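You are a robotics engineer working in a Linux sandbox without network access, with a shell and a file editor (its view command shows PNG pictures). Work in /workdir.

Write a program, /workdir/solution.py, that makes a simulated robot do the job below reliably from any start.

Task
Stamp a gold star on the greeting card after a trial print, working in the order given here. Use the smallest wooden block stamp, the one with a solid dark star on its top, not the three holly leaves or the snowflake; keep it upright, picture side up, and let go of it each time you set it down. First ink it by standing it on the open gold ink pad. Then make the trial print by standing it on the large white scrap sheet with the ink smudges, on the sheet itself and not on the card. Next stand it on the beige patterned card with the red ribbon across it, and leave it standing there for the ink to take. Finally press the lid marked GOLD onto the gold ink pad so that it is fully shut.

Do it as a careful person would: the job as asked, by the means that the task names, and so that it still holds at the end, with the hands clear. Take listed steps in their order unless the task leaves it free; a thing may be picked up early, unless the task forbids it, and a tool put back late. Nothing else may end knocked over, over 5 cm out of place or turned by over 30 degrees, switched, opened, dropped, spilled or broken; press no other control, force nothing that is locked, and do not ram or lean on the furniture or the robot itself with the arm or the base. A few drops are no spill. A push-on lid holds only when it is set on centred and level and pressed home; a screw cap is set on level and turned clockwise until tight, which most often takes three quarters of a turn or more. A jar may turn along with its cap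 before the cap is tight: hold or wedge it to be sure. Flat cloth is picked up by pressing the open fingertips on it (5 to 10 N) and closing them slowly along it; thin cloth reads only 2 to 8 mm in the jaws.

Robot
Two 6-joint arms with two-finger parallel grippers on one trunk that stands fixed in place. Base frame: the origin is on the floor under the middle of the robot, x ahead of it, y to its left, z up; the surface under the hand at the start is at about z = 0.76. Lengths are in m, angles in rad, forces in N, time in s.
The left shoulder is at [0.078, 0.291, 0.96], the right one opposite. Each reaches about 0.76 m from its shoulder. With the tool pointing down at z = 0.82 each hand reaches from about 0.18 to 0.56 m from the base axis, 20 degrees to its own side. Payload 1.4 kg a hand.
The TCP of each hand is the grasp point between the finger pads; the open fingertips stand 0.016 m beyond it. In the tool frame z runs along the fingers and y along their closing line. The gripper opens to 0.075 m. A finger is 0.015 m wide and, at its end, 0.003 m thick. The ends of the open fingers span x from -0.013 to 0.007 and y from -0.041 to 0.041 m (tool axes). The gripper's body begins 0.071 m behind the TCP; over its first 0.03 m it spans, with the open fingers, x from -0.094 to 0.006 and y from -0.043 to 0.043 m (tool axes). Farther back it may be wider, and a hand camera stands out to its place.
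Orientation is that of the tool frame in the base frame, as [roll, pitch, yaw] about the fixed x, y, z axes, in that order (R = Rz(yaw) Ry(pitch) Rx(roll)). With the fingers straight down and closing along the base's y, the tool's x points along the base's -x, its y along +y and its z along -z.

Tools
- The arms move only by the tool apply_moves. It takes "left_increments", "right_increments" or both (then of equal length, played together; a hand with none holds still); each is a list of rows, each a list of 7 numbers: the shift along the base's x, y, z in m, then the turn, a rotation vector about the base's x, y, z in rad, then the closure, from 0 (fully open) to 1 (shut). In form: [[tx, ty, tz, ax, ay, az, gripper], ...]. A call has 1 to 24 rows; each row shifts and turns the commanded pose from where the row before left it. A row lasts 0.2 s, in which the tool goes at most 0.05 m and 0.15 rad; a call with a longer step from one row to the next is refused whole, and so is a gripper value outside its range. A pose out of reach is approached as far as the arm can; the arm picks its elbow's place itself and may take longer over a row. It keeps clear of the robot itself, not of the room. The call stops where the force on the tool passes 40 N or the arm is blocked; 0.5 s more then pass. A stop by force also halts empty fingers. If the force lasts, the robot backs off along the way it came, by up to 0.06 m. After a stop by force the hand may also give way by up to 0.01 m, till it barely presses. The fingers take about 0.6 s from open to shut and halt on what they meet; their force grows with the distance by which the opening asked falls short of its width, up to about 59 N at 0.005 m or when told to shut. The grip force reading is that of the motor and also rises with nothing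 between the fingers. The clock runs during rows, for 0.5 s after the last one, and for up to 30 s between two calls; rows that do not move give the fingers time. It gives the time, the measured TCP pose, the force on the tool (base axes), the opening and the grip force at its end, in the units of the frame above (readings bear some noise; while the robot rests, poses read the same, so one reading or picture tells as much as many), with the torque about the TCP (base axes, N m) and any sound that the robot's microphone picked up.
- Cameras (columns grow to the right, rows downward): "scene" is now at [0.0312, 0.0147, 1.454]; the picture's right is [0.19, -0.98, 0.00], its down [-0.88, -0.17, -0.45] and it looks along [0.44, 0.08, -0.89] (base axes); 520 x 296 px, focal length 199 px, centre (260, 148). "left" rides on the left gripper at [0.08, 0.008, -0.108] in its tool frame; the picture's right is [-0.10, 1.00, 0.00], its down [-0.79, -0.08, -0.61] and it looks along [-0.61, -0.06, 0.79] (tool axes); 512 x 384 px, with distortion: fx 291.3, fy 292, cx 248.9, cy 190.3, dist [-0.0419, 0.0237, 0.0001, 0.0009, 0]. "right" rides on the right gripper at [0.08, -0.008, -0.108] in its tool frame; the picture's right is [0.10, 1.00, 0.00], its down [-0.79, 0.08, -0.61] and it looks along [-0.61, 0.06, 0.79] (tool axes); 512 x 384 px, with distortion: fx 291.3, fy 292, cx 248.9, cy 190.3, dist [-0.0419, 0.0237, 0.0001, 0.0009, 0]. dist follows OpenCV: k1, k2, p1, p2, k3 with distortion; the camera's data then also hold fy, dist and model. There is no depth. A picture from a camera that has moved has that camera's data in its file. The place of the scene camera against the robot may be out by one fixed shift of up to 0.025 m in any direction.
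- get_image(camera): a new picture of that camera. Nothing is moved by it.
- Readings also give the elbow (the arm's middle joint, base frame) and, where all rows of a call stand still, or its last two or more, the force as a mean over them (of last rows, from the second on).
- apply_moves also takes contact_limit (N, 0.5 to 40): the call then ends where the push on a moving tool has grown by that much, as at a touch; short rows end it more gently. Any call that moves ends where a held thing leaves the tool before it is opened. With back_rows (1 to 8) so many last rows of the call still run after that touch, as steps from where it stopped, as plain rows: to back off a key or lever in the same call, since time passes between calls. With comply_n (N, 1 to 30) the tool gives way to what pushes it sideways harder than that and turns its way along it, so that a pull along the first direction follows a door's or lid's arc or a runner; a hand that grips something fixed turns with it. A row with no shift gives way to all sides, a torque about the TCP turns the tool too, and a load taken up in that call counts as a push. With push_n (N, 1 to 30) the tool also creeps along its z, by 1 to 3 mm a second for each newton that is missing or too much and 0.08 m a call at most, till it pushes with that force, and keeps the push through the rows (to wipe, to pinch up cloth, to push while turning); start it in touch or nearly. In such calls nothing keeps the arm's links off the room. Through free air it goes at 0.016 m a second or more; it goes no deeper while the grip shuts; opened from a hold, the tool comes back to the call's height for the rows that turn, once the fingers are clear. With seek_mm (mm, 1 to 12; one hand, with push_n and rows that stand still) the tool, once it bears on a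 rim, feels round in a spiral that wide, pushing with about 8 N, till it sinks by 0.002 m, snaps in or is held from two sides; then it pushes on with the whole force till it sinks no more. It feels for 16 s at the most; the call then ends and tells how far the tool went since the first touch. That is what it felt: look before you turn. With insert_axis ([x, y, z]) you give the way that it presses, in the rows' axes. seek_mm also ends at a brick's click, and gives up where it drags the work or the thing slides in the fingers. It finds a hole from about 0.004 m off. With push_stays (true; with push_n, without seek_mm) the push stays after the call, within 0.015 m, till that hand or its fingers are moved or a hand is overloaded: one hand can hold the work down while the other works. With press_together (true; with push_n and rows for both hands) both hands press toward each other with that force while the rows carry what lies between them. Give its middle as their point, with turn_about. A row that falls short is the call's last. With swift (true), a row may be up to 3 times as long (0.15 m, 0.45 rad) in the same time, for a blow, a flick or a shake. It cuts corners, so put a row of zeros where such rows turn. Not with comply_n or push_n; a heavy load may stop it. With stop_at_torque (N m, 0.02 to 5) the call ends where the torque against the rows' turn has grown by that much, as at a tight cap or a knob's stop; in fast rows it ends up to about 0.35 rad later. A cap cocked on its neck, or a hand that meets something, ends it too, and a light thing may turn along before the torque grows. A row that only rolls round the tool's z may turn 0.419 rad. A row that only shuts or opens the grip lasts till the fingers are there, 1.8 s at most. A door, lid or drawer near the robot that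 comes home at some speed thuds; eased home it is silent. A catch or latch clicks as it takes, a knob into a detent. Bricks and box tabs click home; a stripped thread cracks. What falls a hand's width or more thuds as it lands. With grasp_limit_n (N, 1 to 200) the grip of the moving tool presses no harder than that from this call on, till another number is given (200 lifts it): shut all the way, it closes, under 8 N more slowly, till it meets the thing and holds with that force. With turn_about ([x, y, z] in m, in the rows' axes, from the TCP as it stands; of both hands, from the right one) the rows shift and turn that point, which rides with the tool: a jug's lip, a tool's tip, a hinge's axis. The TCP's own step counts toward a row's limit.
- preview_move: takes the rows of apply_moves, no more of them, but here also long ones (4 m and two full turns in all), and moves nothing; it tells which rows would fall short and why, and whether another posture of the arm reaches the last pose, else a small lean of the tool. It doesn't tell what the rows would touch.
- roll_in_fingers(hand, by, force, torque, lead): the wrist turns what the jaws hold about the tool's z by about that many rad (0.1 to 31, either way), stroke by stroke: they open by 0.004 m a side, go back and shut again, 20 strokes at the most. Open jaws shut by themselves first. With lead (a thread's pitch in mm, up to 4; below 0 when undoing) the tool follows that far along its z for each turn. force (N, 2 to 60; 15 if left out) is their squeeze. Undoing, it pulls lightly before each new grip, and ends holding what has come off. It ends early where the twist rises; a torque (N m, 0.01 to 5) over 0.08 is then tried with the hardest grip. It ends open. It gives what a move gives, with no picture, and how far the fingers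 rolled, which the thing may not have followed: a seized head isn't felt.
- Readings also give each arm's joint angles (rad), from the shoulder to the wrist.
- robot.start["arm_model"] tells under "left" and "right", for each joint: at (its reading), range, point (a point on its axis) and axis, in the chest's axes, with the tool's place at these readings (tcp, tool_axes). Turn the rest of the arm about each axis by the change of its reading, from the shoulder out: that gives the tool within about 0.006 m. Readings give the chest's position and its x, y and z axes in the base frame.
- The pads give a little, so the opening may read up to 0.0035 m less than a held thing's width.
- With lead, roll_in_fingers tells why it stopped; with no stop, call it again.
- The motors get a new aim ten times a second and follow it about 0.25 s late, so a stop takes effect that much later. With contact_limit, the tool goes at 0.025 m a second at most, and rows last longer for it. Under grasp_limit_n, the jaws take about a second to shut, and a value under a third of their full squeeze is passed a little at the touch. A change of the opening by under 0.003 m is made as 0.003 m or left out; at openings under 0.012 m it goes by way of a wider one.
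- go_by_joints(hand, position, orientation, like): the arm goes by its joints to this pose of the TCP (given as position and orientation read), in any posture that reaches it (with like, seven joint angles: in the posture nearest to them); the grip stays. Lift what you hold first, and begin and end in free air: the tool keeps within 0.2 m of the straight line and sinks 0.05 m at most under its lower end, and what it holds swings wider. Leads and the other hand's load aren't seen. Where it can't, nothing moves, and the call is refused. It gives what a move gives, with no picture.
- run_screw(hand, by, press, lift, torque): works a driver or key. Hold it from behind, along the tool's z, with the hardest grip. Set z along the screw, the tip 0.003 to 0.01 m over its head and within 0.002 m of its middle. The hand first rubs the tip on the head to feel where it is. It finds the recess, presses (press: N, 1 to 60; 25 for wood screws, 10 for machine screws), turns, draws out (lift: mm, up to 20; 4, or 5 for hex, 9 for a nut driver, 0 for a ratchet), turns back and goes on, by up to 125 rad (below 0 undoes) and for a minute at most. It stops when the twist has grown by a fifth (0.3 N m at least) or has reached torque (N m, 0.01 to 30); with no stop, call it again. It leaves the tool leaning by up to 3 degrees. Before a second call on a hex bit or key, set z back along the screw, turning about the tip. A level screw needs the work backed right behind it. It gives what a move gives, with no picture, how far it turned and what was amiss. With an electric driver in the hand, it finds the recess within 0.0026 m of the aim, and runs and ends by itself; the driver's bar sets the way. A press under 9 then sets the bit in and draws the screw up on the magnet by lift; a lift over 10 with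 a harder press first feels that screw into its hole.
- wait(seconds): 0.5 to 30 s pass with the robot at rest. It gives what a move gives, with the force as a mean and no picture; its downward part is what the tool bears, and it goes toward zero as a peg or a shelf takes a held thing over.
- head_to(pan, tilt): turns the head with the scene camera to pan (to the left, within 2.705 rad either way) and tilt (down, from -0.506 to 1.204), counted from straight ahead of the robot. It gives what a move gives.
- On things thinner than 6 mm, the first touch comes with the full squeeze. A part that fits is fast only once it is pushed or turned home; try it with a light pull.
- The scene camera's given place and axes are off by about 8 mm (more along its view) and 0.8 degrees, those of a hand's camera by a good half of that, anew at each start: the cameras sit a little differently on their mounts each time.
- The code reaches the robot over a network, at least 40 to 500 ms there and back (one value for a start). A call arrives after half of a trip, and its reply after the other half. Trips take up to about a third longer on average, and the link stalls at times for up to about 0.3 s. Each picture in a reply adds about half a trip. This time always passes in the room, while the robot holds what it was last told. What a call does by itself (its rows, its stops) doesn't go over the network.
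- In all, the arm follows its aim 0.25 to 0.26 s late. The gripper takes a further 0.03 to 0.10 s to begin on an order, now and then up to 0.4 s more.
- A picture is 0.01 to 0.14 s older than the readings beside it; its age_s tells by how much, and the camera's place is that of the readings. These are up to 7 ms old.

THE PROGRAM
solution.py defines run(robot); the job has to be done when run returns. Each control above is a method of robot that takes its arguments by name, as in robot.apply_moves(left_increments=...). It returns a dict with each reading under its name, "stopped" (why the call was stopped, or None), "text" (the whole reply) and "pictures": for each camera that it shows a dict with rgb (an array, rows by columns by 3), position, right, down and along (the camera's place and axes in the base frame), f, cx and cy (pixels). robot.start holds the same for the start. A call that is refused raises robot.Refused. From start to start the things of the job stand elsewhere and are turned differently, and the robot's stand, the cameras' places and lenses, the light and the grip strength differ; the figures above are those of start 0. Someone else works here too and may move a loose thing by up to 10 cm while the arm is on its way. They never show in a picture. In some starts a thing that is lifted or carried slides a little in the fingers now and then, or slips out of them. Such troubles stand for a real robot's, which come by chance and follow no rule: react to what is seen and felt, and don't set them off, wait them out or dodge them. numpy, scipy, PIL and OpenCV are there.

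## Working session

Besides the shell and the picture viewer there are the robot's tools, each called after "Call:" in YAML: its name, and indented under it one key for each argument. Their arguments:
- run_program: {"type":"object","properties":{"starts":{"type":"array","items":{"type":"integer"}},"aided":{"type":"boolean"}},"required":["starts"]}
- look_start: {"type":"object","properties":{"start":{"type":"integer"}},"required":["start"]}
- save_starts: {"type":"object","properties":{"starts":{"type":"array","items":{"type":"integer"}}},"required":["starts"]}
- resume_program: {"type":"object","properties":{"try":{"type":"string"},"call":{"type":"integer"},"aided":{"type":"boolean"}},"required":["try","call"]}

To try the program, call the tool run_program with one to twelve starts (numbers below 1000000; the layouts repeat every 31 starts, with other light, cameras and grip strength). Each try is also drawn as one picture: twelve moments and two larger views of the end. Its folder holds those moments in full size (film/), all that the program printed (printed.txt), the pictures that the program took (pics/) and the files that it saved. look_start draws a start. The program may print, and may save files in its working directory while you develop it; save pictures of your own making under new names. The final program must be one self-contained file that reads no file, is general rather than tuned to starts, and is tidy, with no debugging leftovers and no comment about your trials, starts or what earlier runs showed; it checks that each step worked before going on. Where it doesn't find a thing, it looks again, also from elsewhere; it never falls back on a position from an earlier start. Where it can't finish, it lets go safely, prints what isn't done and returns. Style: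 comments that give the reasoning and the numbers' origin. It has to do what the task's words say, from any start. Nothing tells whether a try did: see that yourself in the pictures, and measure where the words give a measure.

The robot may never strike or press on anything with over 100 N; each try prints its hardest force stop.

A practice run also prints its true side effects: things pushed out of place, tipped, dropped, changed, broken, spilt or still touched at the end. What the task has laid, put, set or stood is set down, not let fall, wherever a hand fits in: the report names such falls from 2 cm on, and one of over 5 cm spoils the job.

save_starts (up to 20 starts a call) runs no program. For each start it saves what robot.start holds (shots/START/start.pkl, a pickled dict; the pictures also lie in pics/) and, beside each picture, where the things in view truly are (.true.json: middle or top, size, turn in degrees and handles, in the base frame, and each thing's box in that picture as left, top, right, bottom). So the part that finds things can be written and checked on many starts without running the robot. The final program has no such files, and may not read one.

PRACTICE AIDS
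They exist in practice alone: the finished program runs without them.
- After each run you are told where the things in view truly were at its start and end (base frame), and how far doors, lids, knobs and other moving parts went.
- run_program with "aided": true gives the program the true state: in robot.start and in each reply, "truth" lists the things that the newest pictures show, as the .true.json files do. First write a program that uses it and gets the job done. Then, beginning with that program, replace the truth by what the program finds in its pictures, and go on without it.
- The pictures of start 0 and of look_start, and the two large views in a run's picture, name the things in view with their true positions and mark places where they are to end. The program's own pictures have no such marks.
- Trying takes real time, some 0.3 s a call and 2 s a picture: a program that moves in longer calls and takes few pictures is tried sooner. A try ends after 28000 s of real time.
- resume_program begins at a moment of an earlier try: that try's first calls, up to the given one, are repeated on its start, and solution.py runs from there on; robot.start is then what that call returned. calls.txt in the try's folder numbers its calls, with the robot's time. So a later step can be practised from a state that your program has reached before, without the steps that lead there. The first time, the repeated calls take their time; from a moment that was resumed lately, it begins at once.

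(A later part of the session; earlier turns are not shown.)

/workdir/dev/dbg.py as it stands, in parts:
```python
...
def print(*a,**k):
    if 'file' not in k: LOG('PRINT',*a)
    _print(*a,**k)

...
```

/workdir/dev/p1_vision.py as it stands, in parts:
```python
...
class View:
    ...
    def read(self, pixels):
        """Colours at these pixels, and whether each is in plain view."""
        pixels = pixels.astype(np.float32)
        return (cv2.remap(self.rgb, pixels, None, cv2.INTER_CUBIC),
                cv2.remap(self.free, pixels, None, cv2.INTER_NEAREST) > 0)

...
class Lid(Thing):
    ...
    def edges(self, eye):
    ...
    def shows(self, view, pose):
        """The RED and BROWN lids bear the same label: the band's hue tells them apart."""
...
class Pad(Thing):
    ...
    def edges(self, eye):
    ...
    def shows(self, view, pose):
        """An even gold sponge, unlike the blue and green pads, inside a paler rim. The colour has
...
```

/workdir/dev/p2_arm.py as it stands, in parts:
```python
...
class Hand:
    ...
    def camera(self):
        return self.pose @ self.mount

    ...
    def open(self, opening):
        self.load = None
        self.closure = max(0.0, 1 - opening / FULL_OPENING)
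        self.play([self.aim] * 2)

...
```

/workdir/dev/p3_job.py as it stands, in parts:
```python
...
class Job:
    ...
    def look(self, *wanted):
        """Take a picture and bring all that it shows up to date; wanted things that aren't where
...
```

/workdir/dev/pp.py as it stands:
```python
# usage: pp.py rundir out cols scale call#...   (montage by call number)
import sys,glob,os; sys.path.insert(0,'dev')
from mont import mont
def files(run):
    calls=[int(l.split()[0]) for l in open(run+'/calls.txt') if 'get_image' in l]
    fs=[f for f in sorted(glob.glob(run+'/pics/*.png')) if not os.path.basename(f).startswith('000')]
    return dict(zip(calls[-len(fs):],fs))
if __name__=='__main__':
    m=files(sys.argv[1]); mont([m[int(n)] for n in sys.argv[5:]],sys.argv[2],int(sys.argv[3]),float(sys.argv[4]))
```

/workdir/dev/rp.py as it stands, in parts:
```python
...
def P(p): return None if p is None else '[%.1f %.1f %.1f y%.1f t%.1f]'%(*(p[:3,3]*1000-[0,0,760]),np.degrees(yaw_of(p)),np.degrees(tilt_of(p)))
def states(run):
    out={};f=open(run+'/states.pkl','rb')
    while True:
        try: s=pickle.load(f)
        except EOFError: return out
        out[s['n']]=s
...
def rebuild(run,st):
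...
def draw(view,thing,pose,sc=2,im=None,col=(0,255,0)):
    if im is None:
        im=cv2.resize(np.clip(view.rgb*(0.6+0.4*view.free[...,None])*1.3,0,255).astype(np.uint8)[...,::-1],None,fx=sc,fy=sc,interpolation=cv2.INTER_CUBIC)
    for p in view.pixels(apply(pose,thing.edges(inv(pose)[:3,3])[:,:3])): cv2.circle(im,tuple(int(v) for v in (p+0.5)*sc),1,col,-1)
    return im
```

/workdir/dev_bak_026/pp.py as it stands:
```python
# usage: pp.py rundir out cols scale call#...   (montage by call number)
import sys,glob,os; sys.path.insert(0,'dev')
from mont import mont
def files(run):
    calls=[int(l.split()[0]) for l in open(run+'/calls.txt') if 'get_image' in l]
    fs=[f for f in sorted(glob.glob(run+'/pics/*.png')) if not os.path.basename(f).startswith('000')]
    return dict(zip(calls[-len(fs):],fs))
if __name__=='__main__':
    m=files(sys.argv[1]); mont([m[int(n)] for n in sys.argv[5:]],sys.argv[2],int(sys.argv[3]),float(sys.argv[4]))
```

View /workdir/runs/037_start7/film.png

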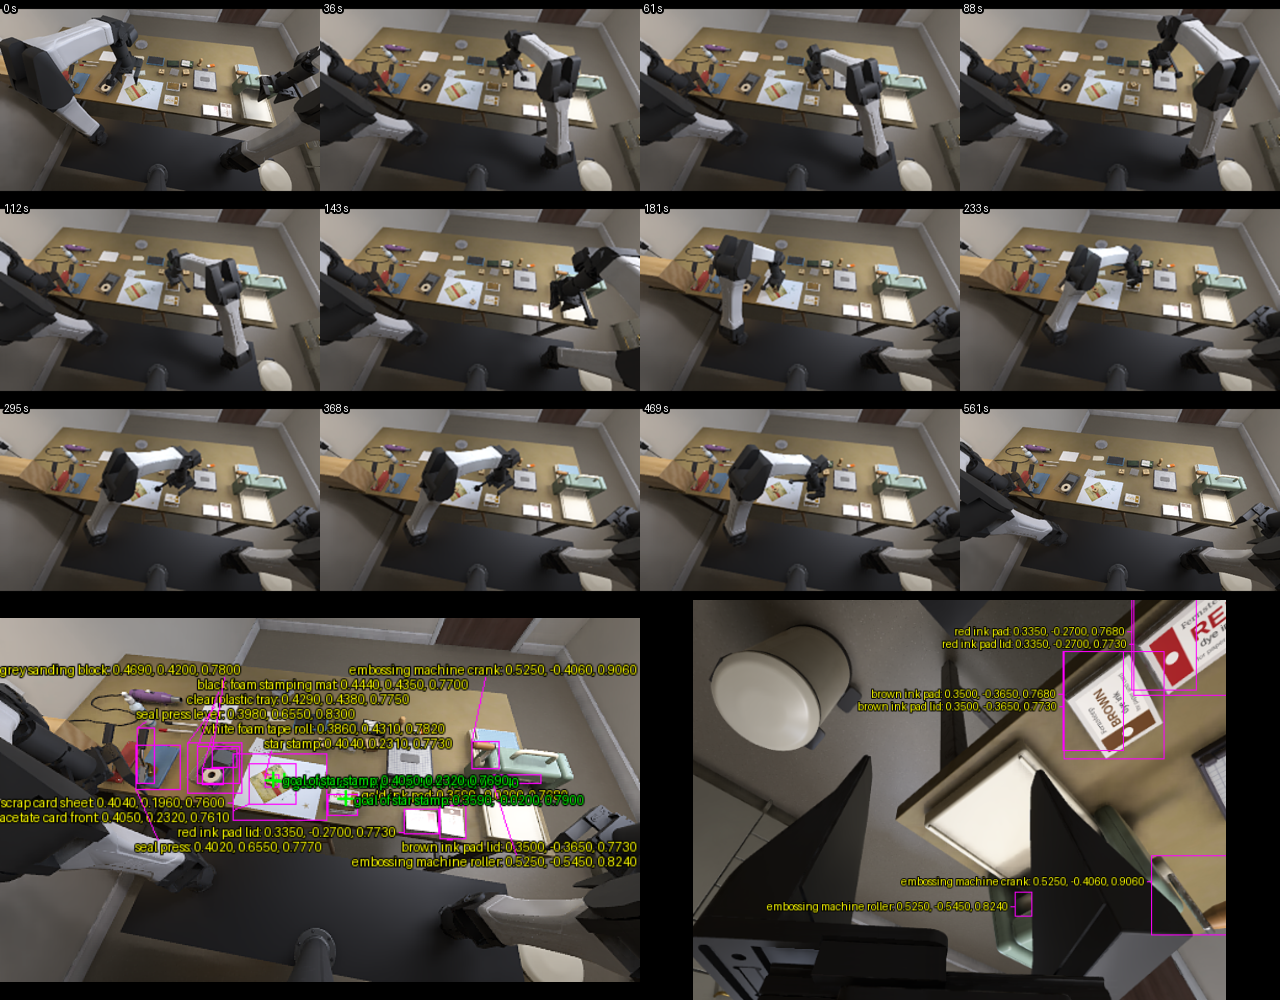

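```bash
cd /workdir; python3 - <<'E'
exec(open('dev/rp.py').read())
for n,st in states('runs/037_start7').items():
    if 105<n<166:
        T=st['truth'];print(n,T['gold ink pad']['centre'],T['gold ink pad']['yaw'],'lid',T['gold ink pad lid']['centre'],T['gold ink pad lid']['foot_top_z'],'sag',np.degrees(st['sag'][:2]),round(st['drop']*1000,1))
E
python3 dev/pp.py runs/037_start7 view/a.png 3 0.8 109 113 131 135 141 143 152 154 156
```

```text
106 [0.479, -0.019, 0.768] 90.0 lid [0.37, -0.02, 0.766] [0.76, 0.772] sag [-0.7 -3.6] 0.2
107 [0.479, -0.019, 0.768] 90.0 lid [0.37, -0.02, 0.766] [0.76, 0.772] sag [-0.86 -3.61] 0.0
109 [0.479, -0.019, 0.768] 90.0 lid [0.37, -0.02, 0.766] [0.76, 0.772] sag [-0.94 -3.59] -0.0
111 [0.479, -0.019, 0.768] 90.0 lid [0.37, -0.02, 0.766] [0.76, 0.772] sag [ 0.03 -2.74] 0.5
113 [0.479, -0.019, 0.768] 90.0 lid [0.37, -0.02, 0.766] [0.76, 0.772] sag [-0.   -2.92] -0.3
115 [0.479, -0.019, 0.768] 90.0 lid [0.37, -0.02, 0.766] [0.76, 0.772] sag [-0.   -2.92] -0.3
117 [0.479, -0.019, 0.768] 90.0 lid [0.37, -0.02, 0.766] [0.76, 0.772] sag [ 0.72 -2.75] -2.5
119 [0.479, -0.019, 0.768] 90.0 lid [0.37, -0.02, 0.766] [0.76, 0.772] sag [ 0.51 -2.25] 0.5
123 [0.479, -0.019, 0.768] 90.0 lid [0.37, -0.02, 0.766] [0.76, 0.772] sag [ 0.25 -2.73] -0.6
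125 [0.479, -0.019, 0.768] 90.0 lid [0.37, -0.02, 0.766] [0.76, 0.772] sag [ 0.96 -2.97] -3.5
128 [0.479, -0.019, 0.768] 90.0 lid [0.372, -0.02, 0.766] [0.76, 0.772] sag [ 1.23 -3.15] -2.9
131 [0.479, -0.019, 0.768] 90.0 lid [0.48, -0.018, 0.807] [0.8, 0.813] sag [ 1.23 -3.15] -2.9
133 [0.479, -0.019, 0.768] 90.0 lid [0.48, -0.018, 0.807] [0.8, 0.813] sag [ 1.23 -3.15] -2.9
135 [0.479, -0.019, 0.768] 90.0 lid [0.478, 0.041, 0.803] [0.797, 0.81] sag [ 1.23 -3.15] -2.9
137 [0.479, -0.019, 0.768] 90.0 lid [0.478, 0.092, 0.805] [0.799, 0.812] sag [ 1.23 -3.15] -2.9
139 [0.479, -0.019, 0.768] 90.0 lid [0.411, 0.024, 0.806] [0.8, 0.812] sag [ 1.23 -3.15] -2.9
141 [0.479, -0.019, 0.768] 90.0 lid [0.488, -0.08, 0.818] [0.81, 0.826] sag [ 1.23 -3.15] -2.9
143 [0.479, -0.019, 0.768] 90.0 lid [0.466, -0.017, 0.796] [0.789, 0.803] sag [ 1.23 -3.15] -2.9
146 [0.479, -0.019, 0.768] 90.0 lid [0.468, -0.018, 0.801] [0.795, 0.808] sag [ 1.23 -3.15] -2.9
148 [0.479, -0.019, 0.768] 90.0 lid [0.464, 0.043, 0.801] [0.795, 0.808] sag [ 1.23 -3.15] -2.9
150 [0.479, -0.019, 0.768] 90.0 lid [0.465, 0.092, 0.804] [0.798, 0.81] sag [ 1.23 -3.15] -2.9
152 [0.479, -0.019, 0.768] 90.0 lid [0.555, 0.02, 0.823] [0.813, 0.833] sag [ 1.23 -3.15] -2.9
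154 [0.359, -0.018, 0.768] 92.0 lid [0.39, 0.028, 0.796] [0.789, 0.804] sag [ 1.23 -3.15] -2.9
156 [0.359, -0.018, 0.768] 92.0 lid [0.472, -0.078, 0.807] [0.801, 0.814] sag [ 1.23 -3.15] -2.9
164 [0.359, -0.02, 0.768] 92.0 lid [0.378, -0.024, 0.776] [0.76, 0.793] sag [ 1.23 -3.15] -2.9
```

View /workdir/view/a.png

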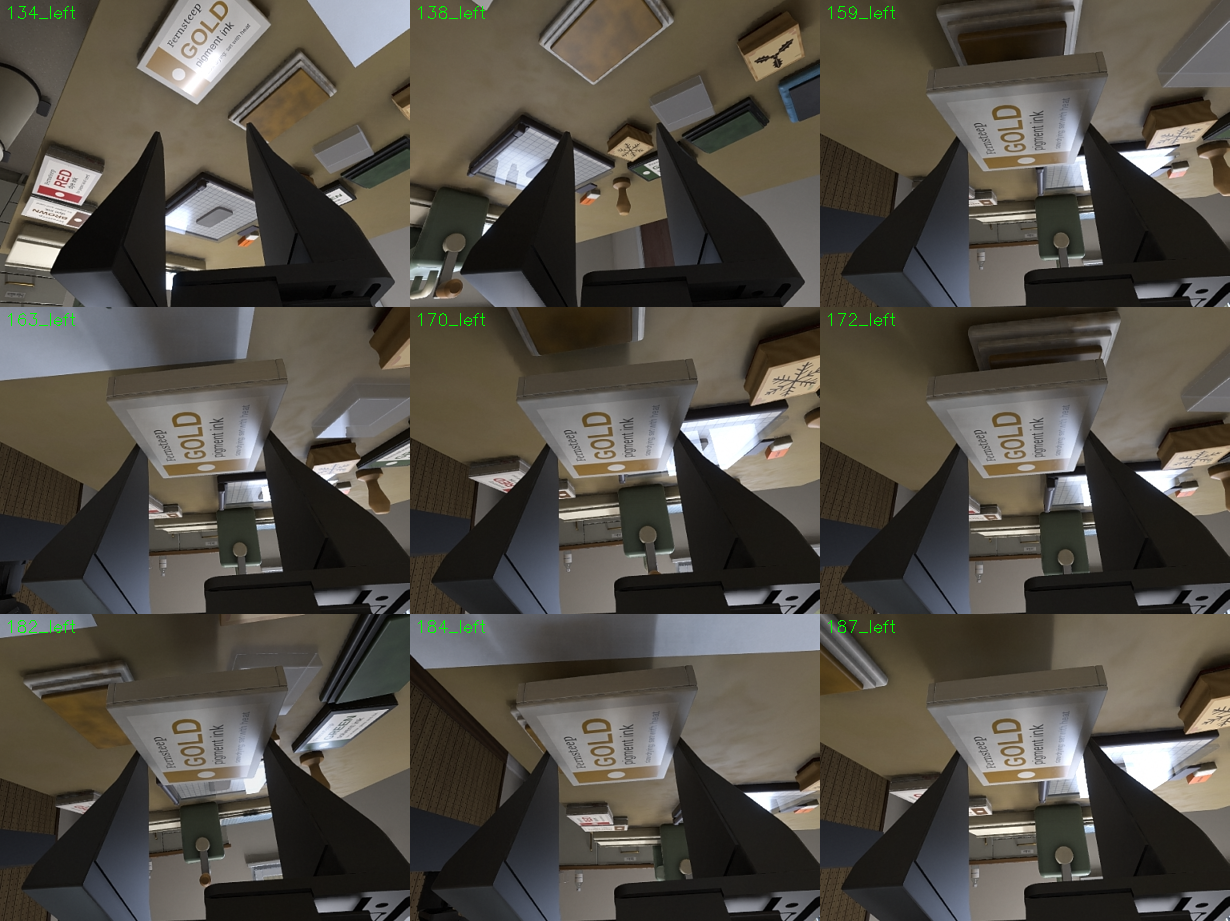

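```bash
cd /workdir; cat > dev/t_why.py <<'E'
# usage: t_why.py run n... : shows every fit of the wanted things in these looks; pictures in view/why.png
import sys;run_=sys.argv[1];ns=list(map(int,sys.argv[2:]))
exec(open('dev/rp.py').read())
S=states(run_);ims=[]
_fe=fit_edges
for n in ns:
    j,w=rebuild(run_,S[n]);rec=[]
    def fit_edges(view,pose,edges,prior,reaches):
        r=_fe(view,pose,edges,prior,reaches);t=edges.__self__
        if t in w:
            q=t.quality=();ok=t.shows(view,r[0]) if r[1]>0.5 else None
            rec.append((r[1],view,t,r[0],pose))
            if len(rec)<=3 or r[1]>0.6: print(n,type(t).__name__,len(reaches),P(j.hand.camera@pose),'->',P(j.hand.camera@r[0]),'met %.2f seen %.2f'%r[1:],ok,np.round(t.quality,2))
        return r
    try: print(n,j.look(*w))
    except Trouble as e: print(e)
    if rec:
        m,view,t,pose,p0=max(rec[:8],key=lambda r:r[0])
        im=draw(view,t,rec[0][4],col=(0,0,255));ims.append(draw(view,t,pose,im=im)[:480,160:860])
while len(ims)%2: ims.append(ims[0]*0)
cv2.imwrite('view/why.png',np.vstack([np.hstack(ims[i:i+2]) for i in range(0,len(ims),2)]))
E
python3 dev/t_why.py runs/037_start7 109 113 131 143
```

```text
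109 Lid 4 [373.9 -21.5 0.0 y87.6 t0.0] -> [371.7 -17.6 0.2 y91.4 t0.6] met 0.88 seen 1.00 False [0.16 0.51]
109 Lid 6 [373.9 -21.5 0.0 y87.6 t0.0] -> [371.7 -17.6 0.2 y91.4 t0.6] met 0.88 seen 1.00 False [0.16 0.51]
109 Lid 6 [374.3 -12.5 -0.0 y87.6 t0.0] -> [371.7 -17.6 0.2 y91.4 t0.6] met 0.88 seen 1.00 False [0.16 0.51]
109 Lid 6 [366.3 -16.7 -0.0 y87.6 t0.0] -> [371.7 -17.6 0.2 y91.4 t0.6] met 0.88 seen 1.00 False [0.16 0.51]
109 Lid 6 [365.9 -25.7 -0.0 y87.6 t0.0] -> [371.7 -17.6 0.2 y91.4 t0.6] met 0.88 seen 1.00 False [0.16 0.51]
109 Lid 6 [381.5 -26.3 0.0 y87.6 t0.0] -> [371.7 -17.6 0.2 y91.4 t0.6] met 0.88 seen 1.00 False [0.16 0.51]
109 Lid 6 [381.9 -17.3 0.0 y87.6 t0.0] -> [371.7 -17.6 0.2 y91.4 t0.6] met 0.88 seen 1.00 False [0.16 0.51]
109 Lid 4 [343.8 -295.0 0.0 y99.0 t0.0] -> [340.3 -271.4 15.9 y92.8 t0.9] met 1.00 seen 0.96 False [ 0.55 -0.04]
109 Lid 6 [343.8 -295.0 0.0 y99.0 t0.0] -> [340.3 -271.4 15.9 y92.8 t0.9] met 1.00 seen 0.96 False [ 0.55 -0.04]
109 False
113 Pad 4 [482.3 -11.0 0.0 y91.0 t1.2] -> [482.2 -14.2 -1.6 y91.4 t0.9] met 0.91 seen 0.74 False [0.25 0.55 0.62 0.9  0.69]
113 Pad 6 [482.3 -11.0 0.0 y91.0 t1.2] -> [482.2 -14.2 -1.6 y91.4 t0.8] met 0.91 seen 0.74 False [0.25 0.55 0.62 0.9  0.69]
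113 Pad 6 [482.1 -2.0 -0.1 y91.0 t1.2] -> [482.2 -14.2 -1.6 y91.4 t0.9] met 0.91 seen 0.74 False [0.25 0.55 0.62 0.9  0.69]
113 Pad 6 [474.4 -6.6 0.1 y91.0 t1.2] -> [482.2 -14.2 -1.6 y91.4 t0.8] met 0.91 seen 0.74 False [0.25 0.54 0.62 0.9  0.69]
113 Pad 6 [474.6 -15.6 0.2 y91.0 t1.2] -> [482.2 -14.2 -1.6 y91.4 t0.9] met 0.91 seen 0.74 False [0.25 0.54 0.62 0.9  0.69]
113 Pad 6 [482.4 -20.0 0.1 y91.0 t1.2] -> [482.2 -14.2 -1.6 y91.4 t0.9] met 0.91 seen 0.74 False [0.25 0.55 0.62 0.9  0.69]
113 Pad 6 [490.1 -15.4 -0.0 y91.0 t1.2] -> [482.2 -14.2 -1.6 y91.4 t0.9] met 0.91 seen 0.74 False [0.25 0.54 0.62 0.9  0.69]
113 Pad 6 [490.0 -6.4 -0.2 y91.0 t1.2] -> [482.2 -14.2 -1.6 y91.4 t0.9] met 0.91 seen 0.74 False [0.25 0.54 0.62 0.9  0.69]
113 Pad 4 [479.4 -9.8 0.0 y90.0 t0.0] -> [482.2 -14.2 -1.6 y91.4 t0.9] met 0.91 seen 0.74 False [0.25 0.55 0.62 0.9  0.69]
113 Pad 6 [479.4 -9.8 0.0 y90.0 t0.0] -> [482.2 -14.2 -1.6 y91.4 t0.9] met 0.91 seen 0.74 False [0.25 0.55 0.62 0.9  0.69]
113 False
131 Pad 4 [482.5 -10.1 0.2 y90.8 t1.0] -> [481.0 -11.7 -0.3 y91.1 t0.2] met 0.62 seen 0.34 False [0.69 0.63 0.75 1.   0.28]
131 Pad 6 [482.5 -10.1 0.2 y90.8 t1.0] -> [481.0 -13.8 -0.3 y91.1 t0.2] met 1.00 seen 0.33 False [0.72 0.65 0.7  1.   0.26]
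131 Pad 6 [482.3 -1.1 0.1 y90.8 t1.0] -> [480.5 9.0 -0.3 y90.9 t0.1] met 0.74 seen 0.28 False [0.39 0.5  0.46 0.68 0.48]
131 Pad 6 [474.7 -14.7 0.3 y90.8 t1.0] -> [481.0 -13.8 -0.3 y91.0 t0.3] met 1.00 seen 0.33 False [0.72 0.65 0.7  1.   0.26]
131 Pad 6 [482.6 -19.1 0.3 y90.8 t1.0] -> [481.0 -13.8 -0.3 y91.1 t0.3] met 1.00 seen 0.33 False [0.72 0.65 0.7  1.   0.26]
131 False
143 Pad 4 [474.5 -11.2 -5.2 y91.3 t0.3] -> [474.0 -6.6 -0.0 y92.8 t0.0] met 0.02 seen 0.29 None []
143 Pad 6 [474.5 -11.2 -5.2 y91.3 t0.3] -> [488.4 -12.6 0.0 y112.0 t0.0] met 0.05 seen 0.45 None []
143 Pad 6 [474.3 -2.2 -5.2 y91.3 t0.3] -> [481.6 3.0 0.6 y90.4 t0.2] met 0.37 seen 0.36 None []
143 Pad 6 [474.7 -20.2 -5.2 y91.3 t0.3] -> [481.2 -16.8 -3.2 y91.1 t0.2] met 0.88 seen 0.22 False [0.22 0.43 0.35 0.92 0.22]
143 Pad 6 [482.4 -15.6 -5.2 y91.3 t0.3] -> [482.1 -13.2 0.6 y91.1 t0.2] met 1.00 seen 0.24 False [0.51 0.66 0.33 0.92 0.1 ]
143 False
```

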